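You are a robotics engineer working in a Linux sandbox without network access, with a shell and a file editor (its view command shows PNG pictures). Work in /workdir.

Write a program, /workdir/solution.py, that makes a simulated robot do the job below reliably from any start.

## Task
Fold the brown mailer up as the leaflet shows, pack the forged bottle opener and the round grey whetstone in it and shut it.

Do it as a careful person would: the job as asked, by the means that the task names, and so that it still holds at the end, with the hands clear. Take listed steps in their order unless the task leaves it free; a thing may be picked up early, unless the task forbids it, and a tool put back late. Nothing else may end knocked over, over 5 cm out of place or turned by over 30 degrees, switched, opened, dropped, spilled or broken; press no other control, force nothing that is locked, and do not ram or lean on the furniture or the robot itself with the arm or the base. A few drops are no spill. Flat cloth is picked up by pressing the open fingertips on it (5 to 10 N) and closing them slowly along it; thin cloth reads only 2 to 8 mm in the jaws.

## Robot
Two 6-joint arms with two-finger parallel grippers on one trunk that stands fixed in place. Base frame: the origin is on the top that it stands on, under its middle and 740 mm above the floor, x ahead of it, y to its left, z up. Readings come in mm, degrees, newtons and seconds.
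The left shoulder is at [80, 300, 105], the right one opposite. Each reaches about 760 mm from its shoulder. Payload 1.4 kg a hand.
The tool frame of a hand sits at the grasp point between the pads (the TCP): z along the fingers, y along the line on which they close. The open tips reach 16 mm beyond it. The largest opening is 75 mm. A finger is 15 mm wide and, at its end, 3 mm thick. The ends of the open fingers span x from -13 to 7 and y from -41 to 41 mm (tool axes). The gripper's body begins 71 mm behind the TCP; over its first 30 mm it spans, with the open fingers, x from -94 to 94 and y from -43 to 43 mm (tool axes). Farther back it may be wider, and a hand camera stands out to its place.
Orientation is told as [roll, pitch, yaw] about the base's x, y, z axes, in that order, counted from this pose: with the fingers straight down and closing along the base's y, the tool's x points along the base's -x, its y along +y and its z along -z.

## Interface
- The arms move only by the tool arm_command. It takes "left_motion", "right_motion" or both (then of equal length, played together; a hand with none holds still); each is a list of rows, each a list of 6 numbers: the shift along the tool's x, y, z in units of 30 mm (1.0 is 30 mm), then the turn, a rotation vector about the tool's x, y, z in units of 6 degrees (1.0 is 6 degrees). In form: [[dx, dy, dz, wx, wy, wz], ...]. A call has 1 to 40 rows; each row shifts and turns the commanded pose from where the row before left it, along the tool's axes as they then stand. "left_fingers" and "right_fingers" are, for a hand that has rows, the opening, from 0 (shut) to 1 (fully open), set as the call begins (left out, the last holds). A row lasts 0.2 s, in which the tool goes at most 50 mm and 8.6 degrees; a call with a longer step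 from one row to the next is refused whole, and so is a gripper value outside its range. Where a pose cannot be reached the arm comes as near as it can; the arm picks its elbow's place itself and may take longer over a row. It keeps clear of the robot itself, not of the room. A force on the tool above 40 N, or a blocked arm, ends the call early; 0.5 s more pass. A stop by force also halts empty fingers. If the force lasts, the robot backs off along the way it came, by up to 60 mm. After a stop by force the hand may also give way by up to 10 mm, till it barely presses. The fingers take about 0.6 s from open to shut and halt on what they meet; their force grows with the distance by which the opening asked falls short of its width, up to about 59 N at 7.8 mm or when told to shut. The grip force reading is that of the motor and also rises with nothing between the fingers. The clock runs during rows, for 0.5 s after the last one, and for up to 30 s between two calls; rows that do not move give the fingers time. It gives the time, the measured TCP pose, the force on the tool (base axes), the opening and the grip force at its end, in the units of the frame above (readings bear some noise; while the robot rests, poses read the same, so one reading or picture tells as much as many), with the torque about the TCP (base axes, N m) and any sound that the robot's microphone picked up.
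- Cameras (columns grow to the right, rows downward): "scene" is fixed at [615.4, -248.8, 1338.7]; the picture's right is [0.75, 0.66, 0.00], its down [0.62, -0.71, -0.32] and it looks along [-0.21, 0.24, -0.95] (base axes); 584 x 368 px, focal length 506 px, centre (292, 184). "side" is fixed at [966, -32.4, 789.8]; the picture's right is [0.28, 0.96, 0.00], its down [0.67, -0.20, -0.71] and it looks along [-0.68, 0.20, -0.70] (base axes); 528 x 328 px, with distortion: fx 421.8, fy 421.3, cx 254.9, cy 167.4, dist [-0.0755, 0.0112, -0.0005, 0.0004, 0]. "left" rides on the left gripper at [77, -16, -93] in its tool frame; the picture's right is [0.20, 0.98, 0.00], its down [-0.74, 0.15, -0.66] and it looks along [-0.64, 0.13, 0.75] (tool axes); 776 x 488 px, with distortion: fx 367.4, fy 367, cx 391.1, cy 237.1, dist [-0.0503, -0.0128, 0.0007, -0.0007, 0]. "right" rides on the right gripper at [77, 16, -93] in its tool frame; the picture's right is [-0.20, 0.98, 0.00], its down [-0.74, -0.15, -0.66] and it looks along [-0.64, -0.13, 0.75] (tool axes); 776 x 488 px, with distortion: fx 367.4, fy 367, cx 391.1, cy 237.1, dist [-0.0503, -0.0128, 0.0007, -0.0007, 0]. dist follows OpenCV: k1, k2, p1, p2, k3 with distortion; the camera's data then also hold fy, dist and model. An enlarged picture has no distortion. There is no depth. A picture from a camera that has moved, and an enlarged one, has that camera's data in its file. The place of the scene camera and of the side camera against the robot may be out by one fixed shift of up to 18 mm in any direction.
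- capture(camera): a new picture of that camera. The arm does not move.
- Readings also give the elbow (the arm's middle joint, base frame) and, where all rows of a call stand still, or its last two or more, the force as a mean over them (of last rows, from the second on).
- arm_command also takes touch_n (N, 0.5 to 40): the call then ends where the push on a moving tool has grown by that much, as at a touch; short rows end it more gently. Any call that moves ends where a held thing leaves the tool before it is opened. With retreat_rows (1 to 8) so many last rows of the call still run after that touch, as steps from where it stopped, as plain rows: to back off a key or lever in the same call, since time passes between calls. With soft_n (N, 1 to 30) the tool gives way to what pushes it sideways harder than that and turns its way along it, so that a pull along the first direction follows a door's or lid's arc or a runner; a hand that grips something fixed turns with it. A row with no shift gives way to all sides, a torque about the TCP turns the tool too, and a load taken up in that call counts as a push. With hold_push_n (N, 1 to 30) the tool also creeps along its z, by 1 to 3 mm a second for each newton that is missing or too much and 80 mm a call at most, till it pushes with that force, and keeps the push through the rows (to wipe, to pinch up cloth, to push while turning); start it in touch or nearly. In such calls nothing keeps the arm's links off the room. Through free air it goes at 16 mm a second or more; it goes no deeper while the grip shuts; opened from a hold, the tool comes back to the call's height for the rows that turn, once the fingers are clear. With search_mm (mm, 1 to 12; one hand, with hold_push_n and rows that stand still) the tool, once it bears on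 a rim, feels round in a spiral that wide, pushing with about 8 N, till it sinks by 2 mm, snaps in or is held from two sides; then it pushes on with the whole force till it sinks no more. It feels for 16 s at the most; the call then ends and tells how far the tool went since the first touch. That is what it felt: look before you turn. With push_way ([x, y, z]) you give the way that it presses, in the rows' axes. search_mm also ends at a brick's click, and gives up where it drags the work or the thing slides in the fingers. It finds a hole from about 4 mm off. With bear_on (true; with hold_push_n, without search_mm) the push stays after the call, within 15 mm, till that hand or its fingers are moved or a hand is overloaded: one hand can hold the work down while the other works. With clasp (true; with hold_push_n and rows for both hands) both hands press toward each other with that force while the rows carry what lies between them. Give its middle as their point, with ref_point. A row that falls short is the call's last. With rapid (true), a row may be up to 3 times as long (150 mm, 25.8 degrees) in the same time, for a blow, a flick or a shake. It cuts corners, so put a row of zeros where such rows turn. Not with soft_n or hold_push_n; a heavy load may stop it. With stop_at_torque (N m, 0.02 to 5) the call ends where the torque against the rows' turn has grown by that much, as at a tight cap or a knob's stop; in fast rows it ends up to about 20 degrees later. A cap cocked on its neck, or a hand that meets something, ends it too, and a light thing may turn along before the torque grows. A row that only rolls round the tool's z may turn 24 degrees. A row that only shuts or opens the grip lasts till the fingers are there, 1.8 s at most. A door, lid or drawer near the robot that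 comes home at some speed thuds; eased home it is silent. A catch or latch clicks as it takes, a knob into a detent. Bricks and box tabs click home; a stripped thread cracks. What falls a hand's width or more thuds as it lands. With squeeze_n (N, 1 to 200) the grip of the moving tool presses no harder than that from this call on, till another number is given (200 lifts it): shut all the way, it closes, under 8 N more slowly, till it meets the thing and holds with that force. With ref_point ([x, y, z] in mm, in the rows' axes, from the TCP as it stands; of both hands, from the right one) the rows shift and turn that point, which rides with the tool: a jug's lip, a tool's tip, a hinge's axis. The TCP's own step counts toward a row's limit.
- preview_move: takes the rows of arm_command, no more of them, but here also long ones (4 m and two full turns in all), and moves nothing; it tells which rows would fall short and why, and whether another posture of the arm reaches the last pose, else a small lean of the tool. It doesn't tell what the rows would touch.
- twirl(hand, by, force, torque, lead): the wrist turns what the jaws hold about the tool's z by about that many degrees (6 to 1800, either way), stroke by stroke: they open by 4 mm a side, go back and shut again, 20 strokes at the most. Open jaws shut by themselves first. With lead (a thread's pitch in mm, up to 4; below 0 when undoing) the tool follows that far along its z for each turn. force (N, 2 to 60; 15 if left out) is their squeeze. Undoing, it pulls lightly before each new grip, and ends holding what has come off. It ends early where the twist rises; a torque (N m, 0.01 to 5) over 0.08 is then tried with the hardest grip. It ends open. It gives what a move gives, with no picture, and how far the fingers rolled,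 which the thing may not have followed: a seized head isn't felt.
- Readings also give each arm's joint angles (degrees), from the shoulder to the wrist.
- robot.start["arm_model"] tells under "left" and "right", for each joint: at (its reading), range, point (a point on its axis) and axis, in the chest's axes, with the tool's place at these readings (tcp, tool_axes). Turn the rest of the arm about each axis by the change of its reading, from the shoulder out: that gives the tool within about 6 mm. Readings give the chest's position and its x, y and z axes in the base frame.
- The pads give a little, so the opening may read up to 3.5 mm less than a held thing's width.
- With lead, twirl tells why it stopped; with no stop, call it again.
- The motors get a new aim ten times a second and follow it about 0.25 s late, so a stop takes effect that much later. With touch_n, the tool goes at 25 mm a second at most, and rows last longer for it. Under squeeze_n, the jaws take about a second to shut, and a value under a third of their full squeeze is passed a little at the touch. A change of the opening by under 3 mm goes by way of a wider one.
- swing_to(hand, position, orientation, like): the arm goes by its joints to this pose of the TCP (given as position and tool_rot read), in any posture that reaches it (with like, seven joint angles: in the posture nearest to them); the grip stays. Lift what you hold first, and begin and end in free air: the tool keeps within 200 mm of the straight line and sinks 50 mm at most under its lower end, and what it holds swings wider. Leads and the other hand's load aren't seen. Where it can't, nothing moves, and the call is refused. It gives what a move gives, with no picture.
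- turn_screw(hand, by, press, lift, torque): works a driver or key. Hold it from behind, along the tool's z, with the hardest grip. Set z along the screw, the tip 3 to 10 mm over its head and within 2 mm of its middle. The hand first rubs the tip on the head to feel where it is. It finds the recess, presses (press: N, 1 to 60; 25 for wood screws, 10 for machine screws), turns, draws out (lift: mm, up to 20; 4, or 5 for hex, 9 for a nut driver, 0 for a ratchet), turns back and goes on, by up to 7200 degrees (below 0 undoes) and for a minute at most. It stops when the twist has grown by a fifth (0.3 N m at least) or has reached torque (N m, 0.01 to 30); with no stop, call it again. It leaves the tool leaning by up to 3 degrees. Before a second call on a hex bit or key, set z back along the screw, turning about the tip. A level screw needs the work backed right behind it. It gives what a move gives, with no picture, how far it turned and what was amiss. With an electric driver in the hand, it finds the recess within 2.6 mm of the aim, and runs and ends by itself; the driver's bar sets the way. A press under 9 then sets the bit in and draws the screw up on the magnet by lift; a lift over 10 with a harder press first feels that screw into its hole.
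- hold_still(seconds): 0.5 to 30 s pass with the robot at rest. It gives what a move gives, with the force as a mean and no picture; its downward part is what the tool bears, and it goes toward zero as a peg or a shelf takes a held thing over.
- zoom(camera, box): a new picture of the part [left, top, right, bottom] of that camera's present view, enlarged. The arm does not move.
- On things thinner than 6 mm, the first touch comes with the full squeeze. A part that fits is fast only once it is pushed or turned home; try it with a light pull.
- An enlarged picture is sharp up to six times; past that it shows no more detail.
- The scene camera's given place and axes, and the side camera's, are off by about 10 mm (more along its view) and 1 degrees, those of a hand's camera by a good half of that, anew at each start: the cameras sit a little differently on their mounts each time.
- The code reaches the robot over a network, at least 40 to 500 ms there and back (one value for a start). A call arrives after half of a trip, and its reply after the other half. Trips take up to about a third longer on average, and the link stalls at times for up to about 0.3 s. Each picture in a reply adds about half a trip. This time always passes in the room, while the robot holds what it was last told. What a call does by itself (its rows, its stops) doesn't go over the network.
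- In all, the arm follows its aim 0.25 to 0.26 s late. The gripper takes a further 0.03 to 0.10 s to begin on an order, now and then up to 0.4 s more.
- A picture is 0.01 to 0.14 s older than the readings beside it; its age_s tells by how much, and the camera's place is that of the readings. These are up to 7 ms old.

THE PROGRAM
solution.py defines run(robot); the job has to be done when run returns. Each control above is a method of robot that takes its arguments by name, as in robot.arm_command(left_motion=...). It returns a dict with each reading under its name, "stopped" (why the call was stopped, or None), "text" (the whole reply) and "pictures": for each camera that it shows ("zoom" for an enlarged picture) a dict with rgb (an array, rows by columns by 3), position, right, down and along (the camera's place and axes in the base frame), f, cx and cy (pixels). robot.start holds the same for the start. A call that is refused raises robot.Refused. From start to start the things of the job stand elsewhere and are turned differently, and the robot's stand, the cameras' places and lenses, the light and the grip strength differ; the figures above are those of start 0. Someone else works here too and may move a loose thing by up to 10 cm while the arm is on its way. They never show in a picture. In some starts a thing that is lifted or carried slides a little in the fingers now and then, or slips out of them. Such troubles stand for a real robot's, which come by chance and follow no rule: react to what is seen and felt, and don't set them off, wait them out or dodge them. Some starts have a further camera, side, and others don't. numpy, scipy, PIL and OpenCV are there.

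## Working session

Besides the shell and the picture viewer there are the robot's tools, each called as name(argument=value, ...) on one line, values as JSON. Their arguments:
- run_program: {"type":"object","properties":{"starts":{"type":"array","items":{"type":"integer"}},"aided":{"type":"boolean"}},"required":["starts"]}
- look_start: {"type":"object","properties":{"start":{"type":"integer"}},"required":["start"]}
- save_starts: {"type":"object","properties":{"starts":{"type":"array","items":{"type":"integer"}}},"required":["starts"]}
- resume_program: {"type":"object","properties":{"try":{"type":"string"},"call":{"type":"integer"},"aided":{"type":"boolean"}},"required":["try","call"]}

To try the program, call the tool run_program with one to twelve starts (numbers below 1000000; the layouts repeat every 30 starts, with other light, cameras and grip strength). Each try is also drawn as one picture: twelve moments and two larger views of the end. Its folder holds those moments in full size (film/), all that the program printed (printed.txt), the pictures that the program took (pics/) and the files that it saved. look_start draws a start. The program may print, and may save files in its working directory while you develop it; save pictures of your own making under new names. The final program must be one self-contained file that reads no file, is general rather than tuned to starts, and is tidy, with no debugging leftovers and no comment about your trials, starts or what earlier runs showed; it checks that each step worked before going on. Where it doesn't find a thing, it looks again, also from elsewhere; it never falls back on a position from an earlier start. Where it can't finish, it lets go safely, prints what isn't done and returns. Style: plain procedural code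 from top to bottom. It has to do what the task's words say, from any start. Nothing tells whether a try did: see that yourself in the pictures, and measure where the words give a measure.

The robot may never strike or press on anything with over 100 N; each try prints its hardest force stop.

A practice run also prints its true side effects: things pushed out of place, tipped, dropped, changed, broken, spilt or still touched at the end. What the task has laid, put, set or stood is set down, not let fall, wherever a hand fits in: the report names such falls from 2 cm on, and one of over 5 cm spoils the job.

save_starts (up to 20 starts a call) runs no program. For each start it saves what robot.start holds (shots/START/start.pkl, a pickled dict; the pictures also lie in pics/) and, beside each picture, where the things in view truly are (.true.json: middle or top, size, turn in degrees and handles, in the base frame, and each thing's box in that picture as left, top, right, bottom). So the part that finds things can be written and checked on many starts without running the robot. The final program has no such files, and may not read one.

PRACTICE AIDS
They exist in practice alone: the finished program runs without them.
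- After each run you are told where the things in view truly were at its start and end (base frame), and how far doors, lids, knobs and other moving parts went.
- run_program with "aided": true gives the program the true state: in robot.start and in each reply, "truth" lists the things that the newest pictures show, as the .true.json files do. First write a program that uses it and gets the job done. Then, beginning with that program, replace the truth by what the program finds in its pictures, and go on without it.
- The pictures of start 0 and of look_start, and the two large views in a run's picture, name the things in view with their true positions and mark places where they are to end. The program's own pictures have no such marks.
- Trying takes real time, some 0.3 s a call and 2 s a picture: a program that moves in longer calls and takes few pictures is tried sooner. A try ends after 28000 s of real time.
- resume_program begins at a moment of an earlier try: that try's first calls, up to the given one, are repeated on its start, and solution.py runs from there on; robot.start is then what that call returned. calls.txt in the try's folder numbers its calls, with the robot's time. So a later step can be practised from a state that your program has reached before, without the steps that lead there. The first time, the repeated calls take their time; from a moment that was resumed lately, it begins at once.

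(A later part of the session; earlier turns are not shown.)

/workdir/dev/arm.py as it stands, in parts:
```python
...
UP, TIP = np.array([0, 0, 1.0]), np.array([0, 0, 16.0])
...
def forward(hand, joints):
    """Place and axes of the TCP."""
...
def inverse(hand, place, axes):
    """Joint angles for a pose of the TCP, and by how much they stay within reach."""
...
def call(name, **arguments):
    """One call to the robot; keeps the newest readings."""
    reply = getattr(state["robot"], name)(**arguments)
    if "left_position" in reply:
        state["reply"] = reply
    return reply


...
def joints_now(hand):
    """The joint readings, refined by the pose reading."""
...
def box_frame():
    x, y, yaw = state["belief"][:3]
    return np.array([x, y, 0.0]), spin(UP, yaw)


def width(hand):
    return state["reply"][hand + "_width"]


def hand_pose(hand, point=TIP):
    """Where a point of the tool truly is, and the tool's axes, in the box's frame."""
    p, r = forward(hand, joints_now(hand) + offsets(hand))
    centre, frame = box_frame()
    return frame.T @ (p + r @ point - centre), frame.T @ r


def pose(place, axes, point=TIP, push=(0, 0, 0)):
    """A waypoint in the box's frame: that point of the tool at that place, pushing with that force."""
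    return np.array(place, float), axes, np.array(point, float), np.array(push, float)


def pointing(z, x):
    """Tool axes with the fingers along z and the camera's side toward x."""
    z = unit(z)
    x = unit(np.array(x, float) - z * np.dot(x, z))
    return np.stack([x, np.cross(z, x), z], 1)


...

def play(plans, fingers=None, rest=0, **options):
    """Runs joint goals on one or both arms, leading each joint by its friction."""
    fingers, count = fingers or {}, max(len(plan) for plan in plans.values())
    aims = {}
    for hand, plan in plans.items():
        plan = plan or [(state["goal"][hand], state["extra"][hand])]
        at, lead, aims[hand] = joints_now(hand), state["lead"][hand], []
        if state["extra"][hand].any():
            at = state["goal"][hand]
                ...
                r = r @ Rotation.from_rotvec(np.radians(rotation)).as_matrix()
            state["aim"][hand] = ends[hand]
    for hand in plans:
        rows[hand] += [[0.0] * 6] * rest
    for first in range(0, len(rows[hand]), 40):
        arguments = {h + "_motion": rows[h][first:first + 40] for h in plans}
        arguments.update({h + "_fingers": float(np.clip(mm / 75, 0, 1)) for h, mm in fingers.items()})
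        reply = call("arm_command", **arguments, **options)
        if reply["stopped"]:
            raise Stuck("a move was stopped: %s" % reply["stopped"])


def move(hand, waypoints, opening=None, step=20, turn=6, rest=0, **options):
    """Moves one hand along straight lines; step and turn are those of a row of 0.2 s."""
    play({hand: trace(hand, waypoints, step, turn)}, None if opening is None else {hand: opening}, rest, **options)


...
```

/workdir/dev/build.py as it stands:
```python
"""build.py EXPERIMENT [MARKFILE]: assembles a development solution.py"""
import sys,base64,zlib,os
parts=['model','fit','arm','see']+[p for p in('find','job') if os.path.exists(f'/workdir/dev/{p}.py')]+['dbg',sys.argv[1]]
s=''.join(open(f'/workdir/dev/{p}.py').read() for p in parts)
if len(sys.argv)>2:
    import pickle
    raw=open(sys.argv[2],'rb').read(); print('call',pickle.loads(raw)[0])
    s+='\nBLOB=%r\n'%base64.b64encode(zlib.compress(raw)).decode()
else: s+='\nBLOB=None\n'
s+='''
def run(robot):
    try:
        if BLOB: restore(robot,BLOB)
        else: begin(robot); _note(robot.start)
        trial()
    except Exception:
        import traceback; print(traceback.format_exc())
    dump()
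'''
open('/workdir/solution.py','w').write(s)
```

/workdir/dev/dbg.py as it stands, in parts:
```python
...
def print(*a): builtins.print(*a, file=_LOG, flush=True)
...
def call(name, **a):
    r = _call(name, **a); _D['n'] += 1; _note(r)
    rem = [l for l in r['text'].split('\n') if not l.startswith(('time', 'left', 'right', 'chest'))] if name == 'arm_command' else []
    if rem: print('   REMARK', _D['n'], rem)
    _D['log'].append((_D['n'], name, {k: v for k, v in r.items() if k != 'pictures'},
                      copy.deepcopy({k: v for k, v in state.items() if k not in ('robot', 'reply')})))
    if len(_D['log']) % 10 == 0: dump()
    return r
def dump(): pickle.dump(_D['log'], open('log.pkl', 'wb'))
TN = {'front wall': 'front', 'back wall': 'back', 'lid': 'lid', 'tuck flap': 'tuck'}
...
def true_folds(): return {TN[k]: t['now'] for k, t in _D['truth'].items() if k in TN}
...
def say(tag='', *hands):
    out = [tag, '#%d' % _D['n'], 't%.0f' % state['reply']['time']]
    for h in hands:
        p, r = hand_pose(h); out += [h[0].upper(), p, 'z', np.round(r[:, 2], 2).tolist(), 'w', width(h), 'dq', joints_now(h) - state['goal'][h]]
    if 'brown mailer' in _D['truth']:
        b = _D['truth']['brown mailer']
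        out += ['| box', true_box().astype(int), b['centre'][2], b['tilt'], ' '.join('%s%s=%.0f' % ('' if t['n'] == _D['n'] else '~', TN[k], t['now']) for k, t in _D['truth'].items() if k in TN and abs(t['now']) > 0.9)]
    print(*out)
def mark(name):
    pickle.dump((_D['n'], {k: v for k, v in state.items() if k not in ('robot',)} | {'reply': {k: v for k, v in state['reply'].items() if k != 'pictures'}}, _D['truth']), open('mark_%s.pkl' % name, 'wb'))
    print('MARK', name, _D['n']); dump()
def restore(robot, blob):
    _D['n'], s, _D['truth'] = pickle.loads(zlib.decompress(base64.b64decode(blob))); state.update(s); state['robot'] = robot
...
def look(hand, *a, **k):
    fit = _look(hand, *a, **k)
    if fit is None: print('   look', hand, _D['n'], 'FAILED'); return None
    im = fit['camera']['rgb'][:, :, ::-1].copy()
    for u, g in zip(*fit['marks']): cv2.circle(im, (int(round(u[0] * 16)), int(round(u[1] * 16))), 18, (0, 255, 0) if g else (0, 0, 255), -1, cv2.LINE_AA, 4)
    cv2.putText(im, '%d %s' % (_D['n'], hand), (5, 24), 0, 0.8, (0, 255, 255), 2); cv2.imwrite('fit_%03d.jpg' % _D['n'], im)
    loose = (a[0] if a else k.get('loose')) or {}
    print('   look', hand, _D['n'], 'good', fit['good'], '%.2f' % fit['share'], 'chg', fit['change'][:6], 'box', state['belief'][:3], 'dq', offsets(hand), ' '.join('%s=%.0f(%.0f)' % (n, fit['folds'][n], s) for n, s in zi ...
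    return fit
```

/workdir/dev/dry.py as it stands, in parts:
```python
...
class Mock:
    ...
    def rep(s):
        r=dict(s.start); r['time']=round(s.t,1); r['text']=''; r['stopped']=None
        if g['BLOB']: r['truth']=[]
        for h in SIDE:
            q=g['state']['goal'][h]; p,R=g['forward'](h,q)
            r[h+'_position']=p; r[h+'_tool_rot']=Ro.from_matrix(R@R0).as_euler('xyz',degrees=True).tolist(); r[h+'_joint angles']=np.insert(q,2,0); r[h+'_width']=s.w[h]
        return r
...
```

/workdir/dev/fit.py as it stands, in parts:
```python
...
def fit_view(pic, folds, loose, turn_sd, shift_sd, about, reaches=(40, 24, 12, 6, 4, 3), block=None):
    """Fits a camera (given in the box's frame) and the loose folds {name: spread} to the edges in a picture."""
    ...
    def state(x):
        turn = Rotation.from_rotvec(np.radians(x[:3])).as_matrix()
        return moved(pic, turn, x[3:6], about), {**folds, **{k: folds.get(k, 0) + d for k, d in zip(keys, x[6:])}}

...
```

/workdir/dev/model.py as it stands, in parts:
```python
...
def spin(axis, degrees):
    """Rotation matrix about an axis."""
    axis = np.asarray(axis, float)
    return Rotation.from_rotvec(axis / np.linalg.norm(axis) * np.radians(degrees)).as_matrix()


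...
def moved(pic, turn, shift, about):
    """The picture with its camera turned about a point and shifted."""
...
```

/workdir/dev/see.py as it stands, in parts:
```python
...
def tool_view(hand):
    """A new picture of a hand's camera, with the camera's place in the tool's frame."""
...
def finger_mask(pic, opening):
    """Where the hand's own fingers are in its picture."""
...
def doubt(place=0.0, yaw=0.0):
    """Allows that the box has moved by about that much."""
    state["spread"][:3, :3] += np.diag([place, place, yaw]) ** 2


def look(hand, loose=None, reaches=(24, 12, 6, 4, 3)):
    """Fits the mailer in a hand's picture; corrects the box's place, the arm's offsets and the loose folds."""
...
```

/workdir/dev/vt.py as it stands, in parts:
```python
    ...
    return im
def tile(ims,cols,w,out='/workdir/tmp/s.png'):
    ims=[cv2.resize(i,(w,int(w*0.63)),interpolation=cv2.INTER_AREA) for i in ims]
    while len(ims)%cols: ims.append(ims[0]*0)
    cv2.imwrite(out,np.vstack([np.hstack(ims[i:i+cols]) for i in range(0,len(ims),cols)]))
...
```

run_program(starts=[3], aided=true)

```text
start 3: the program ran to its end; ended at 38 s after 23 calls; force stops 0; side effects: none; picture: runs/012_start3/film.png
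truly, at the start (base frame, mm): brown mailer middle [362.0, 213.0, 2.0], turned 75.0 degrees; forged bottle opener middle [224.0, -74.0, 9.0], turned -151.0 degrees; brown mailer inside top [358.0, 214.0, 3.0], turned 75.0 degrees; round grey whetstone middle [612.0, 291.0, 9.0], turned -126.0 degrees; brown mailer right outer wall middle [396.0, 336.0, 2.0], turned to -0.0 degrees (shut 90.0, open 0.0); brown mailer right front ear middle [471.0, 305.0, 2.0], turned to -0.0 degrees (shut 90.0, open 0.0); brown mailer right wall top middle [404.0, 368.0, 2.0], turned to 0.0 degrees (shut 90.0, open 0.0); brown mailer right back ear middle [315.0, 348.0, 2.0], turned to 0.0 degrees (shut 90.0, open 0.0); brown mailer right inner wall middle [413.0, 399.0, 2.0], turned to 0.0 degrees (shut 90.0, open 0.0); brown mailer front wall middle [441.0, 191.0, 2.0], turned to -0.0 degrees (shut 90.0, open 0.0); brown mailer back wall middle [282.0, 235.0, 2.0], turned to -0.0 degrees (shut 90.0, open 0.0); brown mailer right lid wing middle [233.0, 361.0, 2.0], turned to 0.0 degrees (shut 90.0, open 0.0); brown mailer lid middle [205.0, 256.0, 2.0], turned to -0.0 degrees (shut 90.0, open 0.0); brown mailer left outer wall middle [328.0, 89.0, 2.0], turned to -0.0 degrees (shut 90.0, open 0.0); brown mailer left front ear middle [408.0, 78.0, 2.0], turned to -0.0 degrees (shut 90.0, open 0.0); brown mailer left back ear middle [253.0, 121.0, 2.0], turned to 0.0 degrees (shut 90.0, open 0.0)
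truly, at the end (base frame, mm): brown mailer middle [362.0, 213.0, 2.0], turned 75.0 degrees; forged bottle opener middle [224.0, -74.0, 9.0], turned -151.0 degrees; brown mailer inside top [358.0, 214.0, 3.0], turned 75.0 degrees; round grey whetstone middle [612.0, 291.0, 9.0], turned -126.0 degrees; brown mailer front wall middle [441.0, 191.0, 2.0], turned to -0.0 degrees (shut 90.0, open 0.0); brown mailer right front ear middle [471.0, 305.0, 2.0], turned to -0.0 degrees (shut 90.0, open 0.0); brown mailer right outer wall middle [396.0, 336.0, 2.0], turned to -0.0 degrees (shut 90.0, open 0.0); brown mailer right wall top middle [404.0, 368.0, 2.0], turned to 0.0 degrees (shut 90.0, open 0.0); brown mailer left front ear middle [408.0, 78.0, 2.0], turned to -0.0 degrees (shut 90.0, open 0.0); brown mailer back wall middle [282.0, 235.0, 2.0], turned to -0.0 degrees (shut 90.0, open 0.0); brown mailer right inner wall middle [413.0, 399.0, 2.0], turned to 0.0 degrees (shut 90.0, open 0.0); brown mailer right back ear middle [315.0, 348.0, 2.0], turned to 0.0 degrees (shut 90.0, open 0.0); brown mailer left outer wall middle [328.0, 89.0, 2.0], turned to -0.0 degrees (shut 90.0, open 0.0); brown mailer left wall top middle [319.0, 58.0, 2.0], turned to 0.0 degrees (shut 90.0, open 0.0); brown mailer left back ear middle [253.0, 121.0, 2.0], turned to 0.0 degrees (shut 90.0, open 0.0); brown mailer lid middle [205.0, 256.0, 2.0], turned to -0.0 degrees (shut 90.0, open 0.0)
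truly, parts that move: brown mailer right outer wall turns from 90 (shut) to 0 (open) degrees: -0 at the start, -0 to -0 on the way, -0 at the end; brown mailer right front ear turns from 90 (shut) to 0 (open) degrees: -0 at the start, -0 to -0 on the way, -0 at the end; brown mailer right wall top turns from 90 (shut) to 0 (open) degrees: 0 at the start, 0 to 0 on the way, 0 at the end; brown mailer right back ear turns from 90 (shut) to 0 (open) degrees: 0 at the start, 0 to 0 on the way, 0 at the end; brown mailer right inner wall turns from 90 (shut) to 0 (open) degrees: 0 at the start, 0 to 0 on the way, 0 at the end; brown mailer front wall turns from 90 (shut) to 0 (open) degrees: -0 at the start, -0 to -0 on the way, -0 at the end; brown mailer back wall turns from 90 (shut) to 0 (open) degrees: -0 at the start, -0 to -0 on the way, -0 at the end; brown mailer right lid wing turns from 90 (shut) to 0 (open) degrees: 0 at the start, 0 to 0 on the way, 0 at the end
```

```bash
cd /workdir && cat runs/012_start3/log.txt; ls runs/012_start3
```

```text
a #1 t3 L [20.4 10.4 45.4] z [0.01, 0.0, -1.0] w 75.1 dq [ 0.1 -0.1  0.   0.1  0.3  0.1] | box [362 213  75] 2.0 0 
True [ 0.4 -1.1 -3.7]
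   look left 3 good 321 0.85 chg [ 2.5  2.8  1.6  1.6  1.1 -1.6] box [361.8 212.9  75.2] dq [-1.6  2.4 -2.   2.4 -2.2  0.1] 
a #3 t3 L [21.9 11.5 44. ] z [-0.04, 0.04, -1.0] w 75.1 dq [ 0.1 -0.1  0.   0.1  0.3  0.1] | box [362 213  75] 2.0 0 
(20, 0, 80) #4 t9 L [21.2 -0.2 80.1] z [0.0, 0.0, -1.0] w 75.1 dq [-0.1  0.1 -0.1  0.1  0.3 -0. ] | box [362 213  75] 2.0 0 
   look left 5 good 360 0.82 chg [-0.9  0.1  0.2  0.5  0.2 -0.8] box [361.8 212.9  75.4] dq [-1.7  1.8 -1.1  1.5 -2.2  0.3] 
skip (60, -60, 50)
(0, 60, 60) #6 t15 L [-0.5 60.4 61.6] z [-0.0, -0.45, -0.89] w 75.1 dq [-0.  -0.2 -0.2  0.4 -0.2 -0. ] | box [362 213  75] 2.0 0 
   look left 7 good 352 0.88 chg [ 0.7  0.  -0.6 -0.7 -0.7 -5.9] box [361.7 212.9  75.5] dq [-1.4  3.  -0.7  0.6 -2.2  0.2] 
(-50, 0, 60) #8 t19 L [-50.2   0.3  58.3] z [-0.51, 0.0, -0.86] w 75.1 dq [ 0.2  0.2  0.1 -0.2  0.2 -0.1] | box [362 213  75] 2.0 0 
   look left 9 good 266 0.81 chg [-0.8 -0.7  0.6  0.2 -1.2  9.8] box [361.6 212.9  75.7] dq [-1.4  1.5 -1.3  1.3 -1.7  1.2] 
(60, 0, 60) #10 t22 L [59.2 -1.  62. ] z [0.37, -0.01, -0.93] w 75.1 dq [ 0.  -0.2 -0.3  0.1 -0.2  0.1] | box [362 213  75] 2.0 0 
   look left 11 good 265 0.79 chg [ 1.1  0.3 -0.4  2.5  2.2 -1.7] box [361.6 212.9  75.7] dq [-1.8  1.9 -1.3  1.6 -2.   0.3] 
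(0, 0, 60) #12 t25 L [-1.5  0.1 60.4] z [-0.0, -0.0, -1.0] w 75.1 dq [ 0.2 -0.3  0.2 -0.2 -0.2 -0.1] | box [362 213  75] 2.0 0 
   look left 13 good 390 0.88 chg [-0.2 -0.2  0.3  0.   0.5 -0.5] box [361.6 212.9  75.7] dq [-1.8  1.7 -1.   1.4 -1.9  0.7] 
(0, -20, 60) #14 t28 L [ -0.8 -19.4  60.2] z [-0.16, -0.62, -0.77] w 75.1 dq [-0.  -0.1  0.   0.1 -0.2  0.1] | box [362 213  75] 2.0 0 
   look left 15 good 302 0.89 chg [ 0.4 -0.2 -0.6 -3.2 -0.2 -3.5] box [361.5 212.9  75.6] dq [-1.2  2.3 -0.9  1.  -1.8  0.4] 
   look left 17 good 314 0.88 chg [ 0.3  0.5  0.4  0.4 -0.5  7.8] box [361.3 213.   75.6] dq [-1.4  2.1 -2.3  2.9 -2.1  0.6] 
h #17 t32 L [ 40.4 -78.5  34.7] z [-0.0, 0.01, -1.0] w 75.1 dq [ 0.1  0.   0.6 -0.4  0.4  0.1] | box [362 213  75] 2.0 0 
20 #18 t34 L [ 40.3 -77.9  18.9] z [-0.0, 0.01, -1.0] w 75.1 dq [-0.1 -0.1  0.4 -0.   0.  -0.2] | box [362 213  75] 2.0 0 
14 #19 t35 L [ 40.8 -77.3  12.6] z [-0.0, 0.01, -1.0] w 75.1 dq [-0.2 -0.   0.4  0.1 -0.  -0.1] | box [362 213  75] 2.0 0 
10 #20 t36 L [ 38.7 -77.6   9.2] z [-0.0, 0.01, -1.0] w 75.1 dq [ 0.1 -0.1  0.4  0.1 -0.   0.3] | box [362 213  75] 2.0 0 
14 #21 t36 L [ 41.1 -75.8  10.4] z [0.0, 0.01, -1.0] w 75.1 dq [-0.2  0.1  0.7 -0.1  0.1 -0.4] | box [362 213  75] 2.0 0 
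10 #22 t38 L [ 38.6 -80.7   9.7] z [-0.0, -0.0, -1.0] w 75.1 dq [ 0.2  0.1 -0.1 -0.1 -0.1  0.2] | box [362 213  75] 2.0 0 
   look left 23 good 251 0.89 chg [0.3 0.  0.3 2.9 0.6 0.6] box [361.3 213.   75.6] dq [-1.7  2.1 -2.5  3.2 -2.   0.6] 
MARK hover 23
calls.txt
film
film.png
fit_003.jpg
fit_005.jpg
fit_007.jpg
fit_009.jpg
fit_011.jpg
fit_013.jpg
fit_015.jpg
fit_017.jpg
fit_023.jpg
log.pkl
log.txt
mark_hover.pkl
pics
printed.txt
solution.py
```

```bash
cd /workdir && cat > dev/an.py <<'E'
import sys,json,re,pickle,glob,os,time
exec(''.join(open(f'/workdir/dev/{p}.py').read() for p in('model','fit','arm','see')))
np.set_printoptions(precision=2,suppress=True,linewidth=220)
def load(f):
    p=json.load(open(f.replace('.png','.json')))
    for k in ('position','right','down','along','dist'):
        if k in p: p[k]=np.array(p[k],float)
    p['rgb']=cv2.imread(f)[:,:,::-1].copy(); return p
def tile(ims,cols,w,out='/workdir/tmp/s.png'):
    ims=[cv2.resize(i,(w,int(w*0.63)),interpolation=cv2.INTER_AREA) for i in ims]
    while len(ims)%cols: ims.append(ims[0]*0)
    cv2.imwrite(out,np.vstack([np.hstack(ims[i:i+cols]) for i in range(0,len(ims),cols)]))
E
ls runs/012_start3/pics | tr '\n' ' '; cat > tmp/a1.py <<'E'
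exec(open('/workdir/dev/an.py').read())
run=sys.argv[1]; L=pickle.load(open(run+'/log.pkl','rb')); pics=sorted(f for f in glob.glob(run+'/pics/*.png') if '000_' not in f)
caps=[l for l in L if l[1]=='capture']; A=[];B=[]
for (n,_,r,s),f in zip(caps,pics):
    h=f.split('_')[-1][:-4]; state.update(s); state['mount']=L[-1][3]['mount']; state['reply']=r; state['belief']=L[-1][3]['belief'].copy()
    P=load(f); call=lambda *a,**k:{'pictures':{h:P}}
    pic=tool_view(h); tip,axes=hand_pose(h)
    fit=fit_view(moved(pic,axes,tip-axes@TIP,np.zeros(3)),{},{},3,10,tip,(40,24,12,6,4,3),finger_mask(pic,75))
    x=fit['change']; R=Rotation.from_rotvec(np.radians(x[:3])).as_matrix()@axes; c,F=box_frame()
    q=inverse(h,c+F@(tip+x[3:]-R@TIP),F@R)[0]; print(n,joints_now(h).round(0),q-joints_now(h),s['lead'][h],fit['sd'])
    A.append(s['lead'][h]);B.append(q-joints_now(h))
A=np.array(A);B=np.array(B)
for j in range(6): k=np.polyfit(A[:,j],B[:,j],1); print(j,k,np.std(B[:,j]),np.std(B[:,j]-np.polyval(k,A[:,j])))
E
python3 tmp/a1.py runs/012_start3
```

```text
000_left.json 000_left.png 000_right.json 000_right.png 000_scene.json 000_scene.png 000_side.json 000_side.png 002_left.json 002_left.png 003_left.json 003_left.png 006_left.json 006_left.png 009_left.json 009_left.png 011_left.json 011_left.png 014_left.json 014_left.png 016_left.json 016_left.png 019_left.json 019_left.png 021_left.json 021_left.png 028_left.json 028_left.png Traceback (most recent call last):
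  File "/workdir/tmp/a1.py", line 7, in <module>
    pic=tool_view(h); tip,axes=hand_pose(h)
                               ~~~~~~~~~^^^
  File "<string>", line 337, in hand_pose
  File "<string>", line 312, in joints_now
KeyError: 'left_tool_rot'
```

```bash
cd /workdir && head -12 runs/012_start3/calls.txt; sed -i "s/state\['reply'\]=r;/state['reply']=[l[2] for l in L if l[0]<n and 'left_tool_rot' in l[2]][-1];/" tmp/a1.py; python3 tmp/a1.py runs/012_start3
```

```text
1 2.9 s arm_command
2 3.1 s capture
3 3.6 s capture
4 9.2 s arm_command
5 9.4 s capture
6 15.3 s arm_command
7 15.5 s capture
8 19.1 s arm_command
9 19.3 s capture
10 22.4 s arm_command
11 22.6 s capture
12 25.2 s arm_command
2 [  4.  10. 109.  62.  90.  79.] [-1.71  2.33 -1.83  2.5  -2.27  0.48] [ 1. -1.  1. -1.  1.  1.] [0.13 0.19 0.13 0.49 0.31 0.31]
3 [  4.  10. 109.  62.  90.  79.] [-1.71  2.31 -1.81  2.5  -2.28  0.46] [ 1. -1.  1. -1.  1.  1.] [0.13 0.19 0.13 0.49 0.3  0.3 ]
5 [ 22.   8. 102.  67.  92. -84.] [-1.7   1.4  -0.66  1.19 -2.22  0.69] [ 1. -1. -1.  1.  1. -1.] [0.18 0.21 0.13 0.74 0.51 0.43]
7 [  6. -28. 141.  38.  87.  65.] [-1.42  2.91 -0.66  0.64 -2.13  0.31] [-1. -1.  1. -1. -1.  1.] [0.14 0.18 0.14 0.72 0.34 0.45]
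9 [11. 19. 96. 65. 62. -7.] [-1.27  1.51 -1.38  1.41 -1.58  1.29] [ 1.  1. -1.  1. -1. -1.] [0.32 0.2  0.17 0.55 0.46 0.41]
11 [ 18.  19.  96.  65. 113.   2.] [-1.86  1.87 -1.3   1.67 -2.06  0.2 ] [ 1. -1. -1. -1.  1.  1.] [0.33 0.17 0.16 0.49 0.41 0.52]
13 [ 24.  14.  98.  65.  92. -44.] [-1.72  1.6  -0.81  1.26 -1.79  0.72] [ 1. -1.  1.  1. -1. -1.] [0.19 0.17 0.1  0.43 0.37 0.24]
15 [ 11. -12. 134.  19.  79.   2.] [-1.11  2.32 -0.87  1.07 -1.66  0.52] [-1. -1.  1. -1. -1.  1.] [0.22 0.16 0.28 0.58 0.46 0.26]
17 [ 5. 28. 86. 64. 92. 79.] [-1.45  2.42 -2.74  3.22 -2.22  0.62] [-1.  1. -1.  1.  1.  1.] [0.15 0.21 0.12 0.49 0.21 0.52]
23 [ 5. 29. 90. 58. 92. 79.] [-1.82  2.36 -2.8   3.46 -2.11  0.51] [ 1.  1. -1. -1. -1.  1.] [0.15 0.27 0.12 0.48 0.17 0.51]
0 [-0.18 -1.5 ] 0.2373209172335137 0.17074223556988283
1 [-0.   2.1] 0.46050020291008836 0.46047913956158876
2 [ 0.29 -1.49] 0.7585546752843617 0.7013172659946989
3 [-0.1   1.87] 0.9144174484543474 0.9090077893498446
4 [-0.18 -2.03] 0.24430895462587573 0.1684559010296113
5 [-0.23  0.67] 0.28152281871513224 0.18863611642404318
```

```bash
cd /workdir && cat > dev/e7.py <<'E'
def trial():
    h='left'; V=pointing((0,0,-1),(-1,0,0)); s=np.sign(V[1,1]); X=np.array([1,0,0])
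    A=lambda: np.array([0,s*(width(h)/2+1),16]); B=lambda: np.array([0,-s*(width(h)/2+1),16])
    def show(t): say(t,h); print('      A',hand_pose(h,A())[0],'B',hand_pose(h,B())[0],'grip',state['reply'][h+'_grip_force'])
    R=spin(X,3)@V
    move(h,[pose((40,-80,1.5),R),pose((40,-80,1.5),R,push=(0,0,-20))],step=4,rest=1); show('press'); look(h); show('press')
    move(h,[],0,rest=6,squeeze_n=12); show('close'); look(h); show('close')
    a=hand_pose(h,A())[0]; a[2]=3
    for deg in (4,10,20,30,40,50):
        move(h,[pose(a,spin(X,-deg)@V,A(),(0,0,-20))],turn=3,rest=1); show(deg)
        if deg in(10,30,50): state['folds']=true_folds(); doubt(1,.5); look(h,{'front':5})
    mark('rolled')
    move(h,[pose(a,spin(X,-50)@V,A(),(0,0,-10))],75,rest=2); show('open')
    for i in range(3): call('hold_still',seconds=2); show('wait')
E
python3 dev/build.py e7 runs/012_start3/mark_hover.pkl && python3 dev/dry.py 3
```

```text
call 23
dry ok 23.900000000000002 s 5 pictures
```

resume_program(try="012_start3", call=23, aided=true)

```text
start 3: the program ran to its end; ended at 58 s after 11 calls; force stops 0; side effects: post box front is still touched; picture: runs/013_start3/film.png
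truly, at the start (base frame, mm): brown mailer middle [362.0, 213.0, 2.0], turned 75.0 degrees; forged bottle opener middle [224.0, -74.0, 9.0], turned -151.0 degrees; brown mailer inside top [358.0, 214.0, 3.0], turned 75.0 degrees; round grey whetstone middle [612.0, 291.0, 9.0], turned -126.0 degrees; brown mailer right outer wall middle [396.0, 336.0, 2.0], turned to -0.0 degrees (shut 90.0, open 0.0); brown mailer right front ear middle [471.0, 305.0, 2.0], turned to -0.0 degrees (shut 90.0, open 0.0); brown mailer right wall top middle [404.0, 368.0, 2.0], turned to 0.0 degrees (shut 90.0, open 0.0); brown mailer right back ear middle [315.0, 348.0, 2.0], turned to 0.0 degrees (shut 90.0, open 0.0); brown mailer right inner wall middle [413.0, 399.0, 2.0], turned to 0.0 degrees (shut 90.0, open 0.0); brown mailer front wall middle [441.0, 191.0, 2.0], turned to -0.0 degrees (shut 90.0, open 0.0); brown mailer back wall middle [282.0, 235.0, 2.0], turned to -0.0 degrees (shut 90.0, open 0.0); brown mailer right lid wing middle [233.0, 361.0, 2.0], turned to 0.0 degrees (shut 90.0, open 0.0); brown mailer lid middle [205.0, 256.0, 2.0], turned to -0.0 degrees (shut 90.0, open 0.0); brown mailer left outer wall middle [328.0, 89.0, 2.0], turned to -0.0 degrees (shut 90.0, open 0.0); brown mailer left front ear middle [408.0, 78.0, 2.0], turned to -0.0 degrees (shut 90.0, open 0.0); brown mailer left back ear middle [253.0, 121.0, 2.0], turned to 0.0 degrees (shut 90.0, open 0.0)
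truly, at the end (base frame, mm): brown mailer middle [361.0, 215.0, 2.0], turned 75.0 degrees; forged bottle opener middle [224.0, -74.0, 9.0], turned -151.0 degrees; brown mailer inside top [357.0, 216.0, 3.0], turned 75.0 degrees; round grey whetstone middle [612.0, 291.0, 9.0], turned -126.0 degrees; brown mailer front wall middle [440.0, 193.0, 4.0], turned to 5.3 degrees (shut 90.0, open 0.0); brown mailer right front ear middle [470.0, 307.0, 4.0], turned to 0.0 degrees (shut 90.0, open 0.0); brown mailer right outer wall middle [395.0, 338.0, 2.0], turned to 0.6 degrees (shut 90.0, open 0.0); brown mailer right wall top middle [404.0, 370.0, 2.0], turned to -0.0 degrees (shut 90.0, open 0.0); brown mailer back wall middle [282.0, 237.0, 2.0], turned to -0.1 degrees (shut 90.0, open 0.0); brown mailer right back ear middle [315.0, 350.0, 2.0], turned to 0.0 degrees (shut 90.0, open 0.0); brown mailer right inner wall middle [412.0, 401.0, 3.0], turned to -0.0 degrees (shut 90.0, open 0.0); brown mailer left front ear middle [408.0, 80.0, 4.0], turned to 0.0 degrees (shut 90.0, open 0.0); brown mailer left outer wall middle [327.0, 91.0, 2.0], turned to 0.5 degrees (shut 90.0, open 0.0); brown mailer left back ear middle [252.0, 122.0, 2.0], turned to 0.0 degrees (shut 90.0, open 0.0); brown mailer left wall top middle [319.0, 60.0, 2.0], turned to -0.1 degrees (shut 90.0, open 0.0); brown mailer lid middle [205.0, 258.0, 2.0], turned to 0.0 degrees (shut 90.0, open 0.0)
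truly, parts that move: brown mailer right outer wall turns from 90 (shut) to 0 (open) degrees: -0 at the start, -0 to 0.6 on the way, 0.6 at the end; brown mailer right front ear turns from 90 (shut) to 0 (open) degrees: -0 at the start, -0 to -0 on the way, 0 at the end; brown mailer right wall top turns from 90 (shut) to 0 (open) degrees: 0 at the start, 0 to 0 on the way, -0 at the end; brown mailer right back ear turns from 90 (shut) to 0 (open) degrees: 0 at the start, 0 to 0 on the way, 0 at the end; brown mailer right inner wall turns from 90 (shut) to 0 (open) degrees: 0 at the start, 0 to 0 on the way, -0 at the end; brown mailer front wall turns from 90 (shut) to 0 (open) degrees: -0 at the start, -0 to 14 on the way, 5.3 at the end; brown mailer back wall turns from 90 (shut) to 0 (open) degrees: -0 at the start, -0.2 to -0 on the way, -0.1 at the end; brown mailer right lid wing turns from 90 (shut) to 0 (open) degrees: 0 at the start, 0 to 0 on the way, 0 at the end
```

```bash
cd /workdir && cat > dev/last.sh <<'E'
#!/bin/bash
d=$(ls -d /workdir/runs/* | tail -1); echo $d; cat $d/log.txt; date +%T
E
chmod +x dev/last.sh; dev/last.sh
```

```text
/workdir/runs/013_start3
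press #24 t40 L [ 41.1 -77.8  -3.8] z [0.01, 0.07, -1.0] w 74.6 dq [ 0.1  0.6  0.2 -0.   0.7  0.1] | box [362 213  75] 2.0 0 
      A [ 41.1 -39.6  -1.2] B [  41.  -116.    -6.4] grip 0.1
   look left 25 good 238 0.84 chg [-0.2  0.3  0.1 -0.1 -0.9  3.5] box [361.2 213.   75.6] dq [-1.8  1.8 -2.7  3.5 -2.2  0.6] 
press #25 t40 L [ 41.  -78.5  -0.8] z [0.01, 0.06, -1.0] w 74.6 dq [ 0.1  0.6  0.2 -0.   0.7  0.1] | box [362 213  75] 2.0 0 
      A [ 41.  -40.3   1.6] B [  41.1 -116.8   -3.2] grip 0.1
close #26 t47 L [ 41.3 -83.7  -1.1] z [0.01, 0.05, -1.0] w 59.8 dq [ 0.2  1.1 -0.5 -0.5  0.7  0.3] | box [365 212  74] 2.0 0 
      A [ 41.2 -52.8   0.4] B [  41.3 -114.5   -2.7] grip 11.8
   look left 27 good 220 0.86 chg [ 0.1  0.2  0.2 -0.3  3.   0.2] box [361.3 213.   75.6] dq [-1.8  1.6 -2.3  3.6 -2.3  0.6] 
close #27 t47 L [ 41.1 -81.   -1.4] z [0.01, 0.06, -1.0] w 59.8 dq [ 0.2  1.1 -0.5 -0.5  0.7  0.3] | box [365 212  74] 2.0 0 
      A [ 41.  -50.1   0.4] B [  41.3 -111.8   -3.2] grip 11.8
4 #28 t49 L [ 43.8 -81.4   3.2] z [0.01, -0.07, -1.0] w 59.5 dq [-0.1  0.2  0.1 -0.3  0.5  0.4] | box [365 212  74] 2.0 0 front=8
      A [ 43.5 -50.7   1.1] B [  44.  -112.1    5.3] grip 9.5
10 #29 t51 L [ 43.4 -80.9   6.7] z [0.01, -0.17, -0.98] w 59.1 dq [-0.1  0.1  0.2 -0.4  0.5  0.4] | box [365 212  74] 2.0 0 front=14
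      A [ 43.1 -50.8   1.4] B [  43.7 -110.9   12. ] grip 9.2
   look left 30 good 149 0.89 chg [-0.3  0.1 -0.2 -2.3  0.4 -0.2] box [361.7 213.4  75.6] dq [-1.6  1.6 -2.1  3.5 -2.3  0.7] front=14(1)
20 #31 t53 L [ 41.1 -71.9   8.5] z [0.0, -0.32, -0.95] w 42.4 dq [-0.1 -0.2  1.   0.2  0.4 -0.3] | box [364 213  75] 2.0 0 front=5
      A [ 41.2 -50.9   1.3] B [ 41.1 -92.9  15.7] grip 0.1
30 #32 t55 L [ 41.6 -54.5   0.9] z [0.0, -0.45, -0.89] w 0.0 dq [-0.2  0.3  1.3  1.4  0.9 -1. ] | box [366 212  74] 2.0 0 front=5
      A [ 41.6 -53.7   0.5] B [ 41.6 -55.4   1.4] grip 3.2
   look left 33 good 78 0.96 chg [-0.5 -0.3  0.3 -1.  -0.4 -0.1] box [361.4 213.7  75.4] dq [-1.5  1.8 -2.1  3.3 -2.3  0.7] front=5(3)
   REMARK 34 ['stops so far: 1', 'stopped in row 5 (left hand): the arm was blocked (hand on something outside); the commanded pose is now the measured one']
Traceback (most recent call last):
  File "solution.py", line 636, in run
    trial()
    ~~~~~^^
  File "solution.py", line 624, in trial
    move(h,[pose(a,spin(X,-deg)@V,A(),(0,0,-20))],turn=3,rest=1); show(deg)
    ~~~~^^^^^^^^^^^^^^^^^^^^^^^^^^^^^^^^^^^^^^^^^^^^^^^^^^^^^^^^
  File "solution.py", line 426, in move
    play({hand: trace(hand, waypoints, step, turn)}, None if opening is None else {hand: opening}, rest, **options)
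    ~~~~^^^^^^^^^^^^^^^^^^^^^^^^^^^^^^^^^^^^^^^^^^^^^^^^^^^^^^^^^^^^^^^^^^^^^^^^^^^^^^^^^^^^^^^^^^^^^^^^^^^^^^^^^^^
  File "solution.py", line 421, in play
    raise Stuck("a move was stopped: %s" % reply["stopped"])
<run_path>.Stuck: a move was stopped: stopped in row 5 (left hand): the arm was blocked (hand on something outside); the commanded pose is now the measured one

15:19:48
```

```bash
cd /workdir && ls runs/013_start3/pics runs/013_start3/film| tr '\n' ' '; python3 - <<'E'
import cv2,glob,numpy as np
fs=sorted(glob.glob('runs/013_start3/fit_*.jpg'))
ims=[cv2.resize((255*(cv2.imread(f)[90:330,220:600]/255.)**0.7).astype(np.uint8),None,fx=2,fy=2,interpolation=cv2.INTER_CUBIC) for f in fs]
cv2.imwrite('tmp/s.png',np.vstack([np.hstack(ims[:2]),np.hstack(ims[2:4])]))
E
```

```text
runs/013_start3/film: 00_0s.png 01_9s.png 02_15s.png 03_15s.png 04_22s.png 05_28s.png 06_34s.png 07_40s.png 08_47s.png 09_47s.png 10_53s.png 11_58s.png  runs/013_start3/pics: 029_left.json 029_left.png 032_left.json 032_left.png 035_left.json 035_left.png 038_left.json 038_left.png 042_left.json 042_left.png 
```

View /workdir/tmp/s.png

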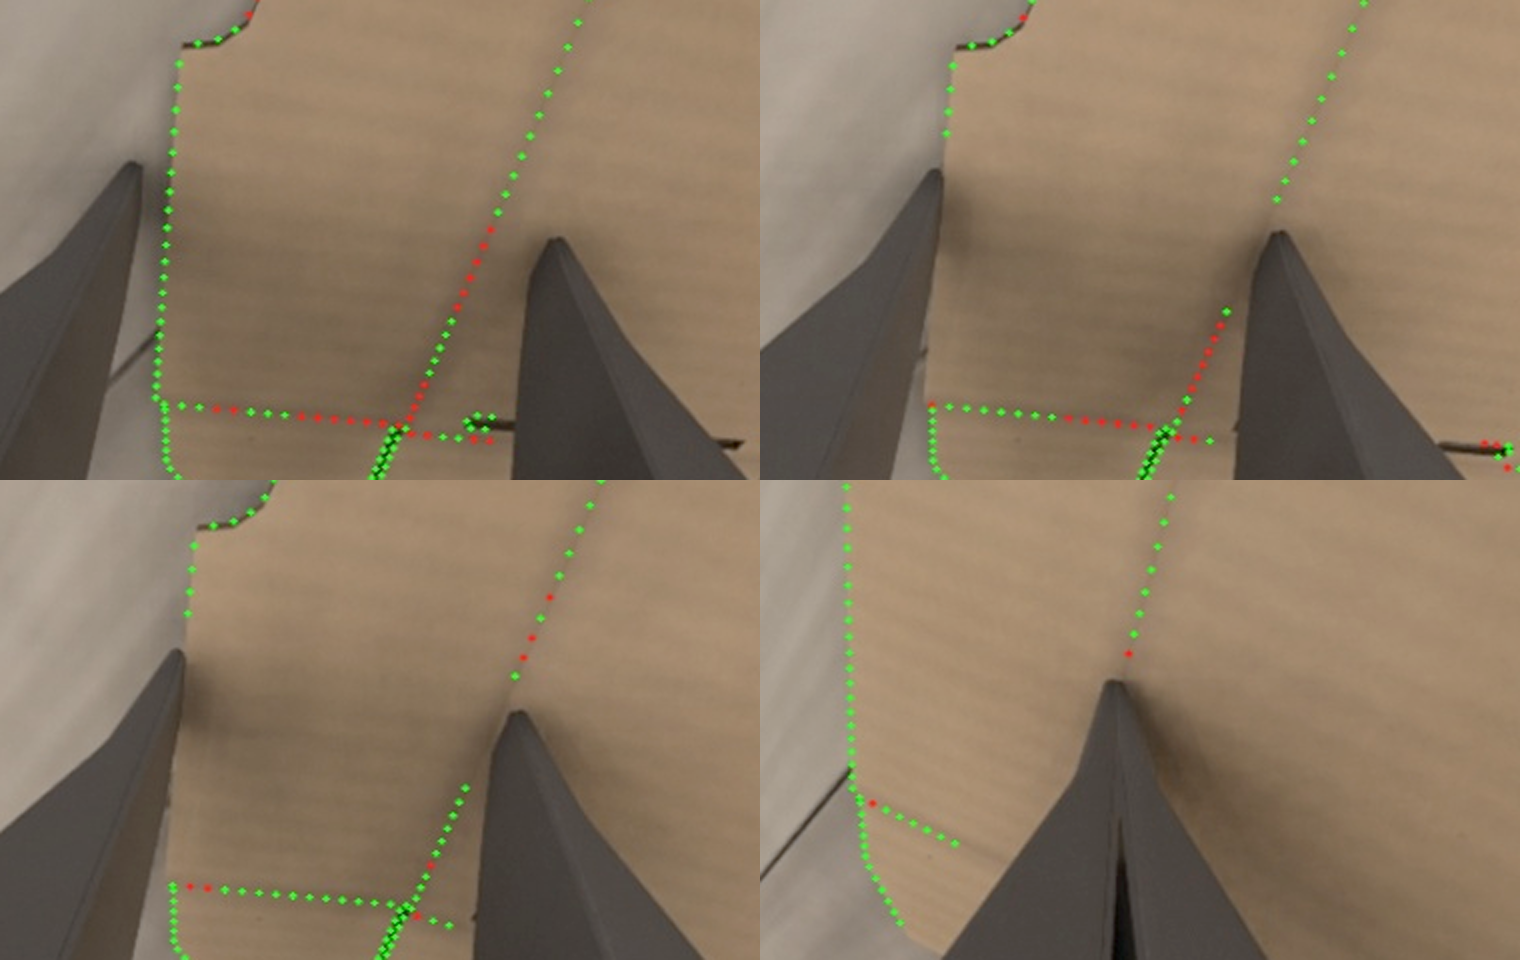

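```bash
cd /workdir && python3 - <<'E'
s=open('dev/build.py').read()
s=s.replace("""    raw=open(sys.argv[2],'rb').read(); print('call',pickle.loads(raw)[0])
""","""    import glob
    d=glob.glob(f'/workdir/runs/{int(sys.argv[2]):03d}_*')[0]; L=[l for l in pickle.load(open(d+'/log.pkl','rb')) if l[0]<=int(sys.argv[3])]
    T={}
    for l in L:
        for t in l[2].get('truth') or []: T[t['name'].replace('brown mailer ','')]=dict(t,n=l[0])
    raw=pickle.dumps((L[-1][0],L[-1][3],T)); print(os.path.basename(d),'call',L[-1][0],L[-1][1])
""")
open('dev/build.py','w').write(s)
s=open('dev/dbg.py').read()
s=s.replace("""    _D['log'].append((_D['n'], name, {k: v for k, v in r.items() if k != 'pictures'},
                      copy.deepcopy({k: v for k, v in state.items() if k not in ('robot', 'reply')})))""","""    _D['log'].append([_D['n'], name, {k: v for k, v in r.items() if k != 'pictures'}, snap()])""")
s=s.replace("def dump():","def snap(): return copy.deepcopy({k: v for k, v in state.items() if k != 'robot'} | {'reply': {k: v for k, v in state['reply'].items() if k not in ('pictures', 'truth', 'arm_model')}})\ndef dump():")
a=s.index("def mark(name)"); b=s.index("def restore")
s=s[:a]+"def mark(name): _D['log'][-1][3] = snap(); print('MARK', name, _D['n']); dump()\n"+s[b:]
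s=s.replace("    if fit is None: print('   look'","    _D['log'][-1][3] = snap()\n    if fit is None: print('   look'")
open('dev/dbg.py','w').write(s)
import pickle
L=pickle.load(open('runs/013_start3/log.pkl','rb')); r=None
for l in L:
    if 'left_tool_rot' in l[2]: r=l[2]
    l[3]['reply']=r
pickle.dump(L,open('runs/013_start3/log.pkl','wb'))
E
sed -i 's/^TIP_MARK = .*/TIP_MARK = (3.3, 1.8, 15.8)/' dev/see.py
cat > dev/e7.py <<'E'
def trial():
    h='left'; V=pointing((0,0,-1),(-1,0,0)); s=np.sign(V[1,1]); X=np.array([1,0,0])
    A=lambda: np.array([0,s*(width(h)/2+1),16]); B=lambda: np.array([0,-s*(width(h)/2+1),16])
    def show(t): say(t,h); print('      A',hand_pose(h,A())[0],'B',hand_pose(h,B())[0],'grip',state['reply'][h+'_grip_force'])
    for k in range(3):
        a=hand_pose(h,A())[0]; a[2]=1
        move(h,[pose(a,spin(X,-35)@V,A(),(0,0,-20))],turn=7); show('roll')
        move(h,[],75,rest=1); show('open')
        call('hold_still',seconds=2); show('wait')
        move(h,[pose(a+[0,6,25],spin(X,-35)@V,A())]); state['folds']=true_folds(); doubt(2,1); look(h,{'front':3})
        if true_folds()['front']>15: break
        R=spin(X,3)@V
        move(h,[pose((40,-80,25),R),pose((40,-80,0),R),pose((40,-80,0),R,push=(0,0,-20))],step=8,rest=1); show('press')
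        move(h,[],0,rest=2,squeeze_n=12); show('close')
E
python3 dev/build.py e7 13 26 && python3 dev/dry.py 3
```

```text
013_start3 call 26 arm_command
dry ok 38.9 s 3 pictures
```

resume_program(try="013_start3", call=26, aided=true)

```text
start 3: the program ran to its end; ended at 49 s after 1 calls; force stops 1, the hardest at 40 N; side effects: post box is still touched; picture: runs/014_start3/film.png
truly, at the start (base frame, mm): brown mailer middle [362.0, 213.0, 2.0], turned 75.0 degrees; forged bottle opener middle [224.0, -74.0, 9.0], turned -151.0 degrees; brown mailer inside top [358.0, 214.0, 3.0], turned 75.0 degrees; round grey whetstone middle [612.0, 291.0, 9.0], turned -126.0 degrees; brown mailer right outer wall middle [396.0, 336.0, 2.0], turned to -0.0 degrees (shut 90.0, open 0.0); brown mailer right front ear middle [471.0, 305.0, 2.0], turned to -0.0 degrees (shut 90.0, open 0.0); brown mailer right wall top middle [404.0, 368.0, 2.0], turned to 0.0 degrees (shut 90.0, open 0.0); brown mailer right back ear middle [315.0, 348.0, 2.0], turned to 0.0 degrees (shut 90.0, open 0.0); brown mailer right inner wall middle [413.0, 399.0, 2.0], turned to 0.0 degrees (shut 90.0, open 0.0); brown mailer front wall middle [441.0, 191.0, 2.0], turned to -0.0 degrees (shut 90.0, open 0.0); brown mailer back wall middle [282.0, 235.0, 2.0], turned to -0.0 degrees (shut 90.0, open 0.0); brown mailer right lid wing middle [233.0, 361.0, 2.0], turned to 0.0 degrees (shut 90.0, open 0.0); brown mailer lid middle [205.0, 256.0, 2.0], turned to -0.0 degrees (shut 90.0, open 0.0); brown mailer left outer wall middle [328.0, 89.0, 2.0], turned to -0.0 degrees (shut 90.0, open 0.0); brown mailer left front ear middle [408.0, 78.0, 2.0], turned to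 -0.0 degrees (shut 90.0, open 0.0); brown mailer left back ear middle [253.0, 121.0, 2.0], turned to 0.0 degrees (shut 90.0, open 0.0)
truly, at the end (base frame, mm): brown mailer middle [363.0, 212.0, 2.0], turned 75.0 degrees; forged bottle opener middle [224.0, -74.0, 9.0], turned -151.0 degrees; brown mailer inside top [360.0, 213.0, 3.0], turned 75.0 degrees; round grey whetstone middle [612.0, 291.0, 9.0], turned -126.0 degrees; brown mailer front wall middle [442.0, 191.0, 6.0], turned to 8.4 degrees (shut 90.0, open 0.0); brown mailer right front ear middle [472.0, 304.0, 6.0], turned to 0.0 degrees (shut 90.0, open 0.0); brown mailer right outer wall middle [398.0, 336.0, 2.0], turned to 0.2 degrees (shut 90.0, open 0.0); brown mailer right wall top middle [406.0, 367.0, 2.0], turned to 0.0 degrees (shut 90.0, open 0.0); brown mailer left front ear middle [409.0, 77.0, 6.0], turned to 0.0 degrees (shut 90.0, open 0.0); brown mailer back wall middle [284.0, 234.0, 2.0], turned to -0.0 degrees (shut 90.0, open 0.0); brown mailer right inner wall middle [415.0, 398.0, 2.0], turned to -0.0 degrees (shut 90.0, open 0.0); brown mailer right back ear middle [317.0, 347.0, 2.0], turned to 0.0 degrees (shut 90.0, open 0.0); brown mailer left outer wall middle [329.0, 89.0, 2.0], turned to 0.1 degrees (shut 90.0, open 0.0); brown mailer left wall top middle [321.0, 57.0, 2.0], turned to -0.0 degrees (shut 90.0, open 0.0); brown mailer left back ear middle [254.0, 120.0, 2.0], turned to 0.0 degrees (shut 90.0, open 0.0); brown mailer lid middle [207.0, 256.0, 2.0], turned to 0.0 degrees (shut 90.0, open 0.0)
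truly, parts that move: brown mailer right outer wall turns from 90 (shut) to 0 (open) degrees: -0 at the start, -0 to 0.2 on the way, 0.2 at the end; brown mailer right front ear turns from 90 (shut) to 0 (open) degrees: -0 at the start, -0 to -0 on the way, 0 at the end; brown mailer right wall top turns from 90 (shut) to 0 (open) degrees: 0 at the start, 0 to 0 on the way, 0 at the end; brown mailer right back ear turns from 90 (shut) to 0 (open) degrees: 0 at the start, 0 to 0 on the way, 0 at the end; brown mailer right inner wall turns from 90 (shut) to 0 (open) degrees: 0 at the start, 0 to 0 on the way, -0 at the end; brown mailer front wall turns from 90 (shut) to 0 (open) degrees: -0 at the start, -0 to 8.4 on the way, 8.4 at the end; brown mailer back wall turns from 90 (shut) to 0 (open) degrees: -0 at the start, -0 to -0 on the way, -0 at the end; brown mailer right lid wing turns from 90 (shut) to 0 (open) degrees: 0 at the start, 0 to 0 on the way, 0 at the end
```

```bash
/workdir/dev/last.sh
```

```text
/workdir/runs/014_start3
   REMARK 27 ['stops so far: 1, the hardest at 40 N', 'stopped in row 6 (left hand): the force on the tool passed its limit at 40 N (the readings are from after the stop); the commanded pose is now the measured one']
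Traceback (most recent call last):
  File "solution.py", line 635, in run
    trial()
    ~~~~~^^
  File "solution.py", line 620, in trial
    move(h,[pose(a,spin(X,-35)@V,A(),(0,0,-20))],turn=7); show('roll')
    ~~~~^^^^^^^^^^^^^^^^^^^^^^^^^^^^^^^^^^^^^^^^^^^^^^^^
  File "solution.py", line 426, in move
    play({hand: trace(hand, waypoints, step, turn)}, None if opening is None else {hand: opening}, rest, **options)
    ~~~~^^^^^^^^^^^^^^^^^^^^^^^^^^^^^^^^^^^^^^^^^^^^^^^^^^^^^^^^^^^^^^^^^^^^^^^^^^^^^^^^^^^^^^^^^^^^^^^^^^^^^^^^^^^
  File "solution.py", line 421, in play
    raise Stuck("a move was stopped: %s" % reply["stopped"])
<run_path>.Stuck: a move was stopped: stopped in row 6 (left hand): the force on the tool passed its limit at 40 N (the readings are from after the stop); the commanded pose is now the measured one

15:21:39
```

```bash
cd /workdir && python3 - <<'E'
s=open('dev/arm.py').read()
s=s.replace("""        if reply["stopped"]:
            raise Stuck""","""        if reply["stopped"]:
            for hand in plans:
                take_stock(hand)
            raise Stuck""")
s=s.replace("def play(",'''def take_stock(hand):
    """Takes the measured pose as the commanded one, as the robot does at the start and after a stop."""
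    q = joints_now(hand)
    state["goal"][hand], state["aim"][hand] = q, forward(hand, q)
    state["extra"][hand], state["lead"][hand] = np.zeros(6), np.zeros(6)


def play(''')
open('dev/arm.py','w').write(s)
E
sed -i 's/move(h,\[pose(a,spin(X,-35)@V,A(),(0,0,-20))\],turn=7)/move(h,[pose(a,spin(X,-(14+12*k))@V,A(),(0,0,-15))],turn=4)/; s/push=(0,0,-20)/push=(0,0,-15)/; s/a+\[0,6,25\],spin(X,-35)/a+[0,6,25],spin(X,-15)/' dev/e7.py; python3 dev/build.py e7 13 26 && python3 dev/dry.py 3
```

```text
013_start3 call 26 arm_command
dry ok 36.300000000000004 s 3 pictures
```

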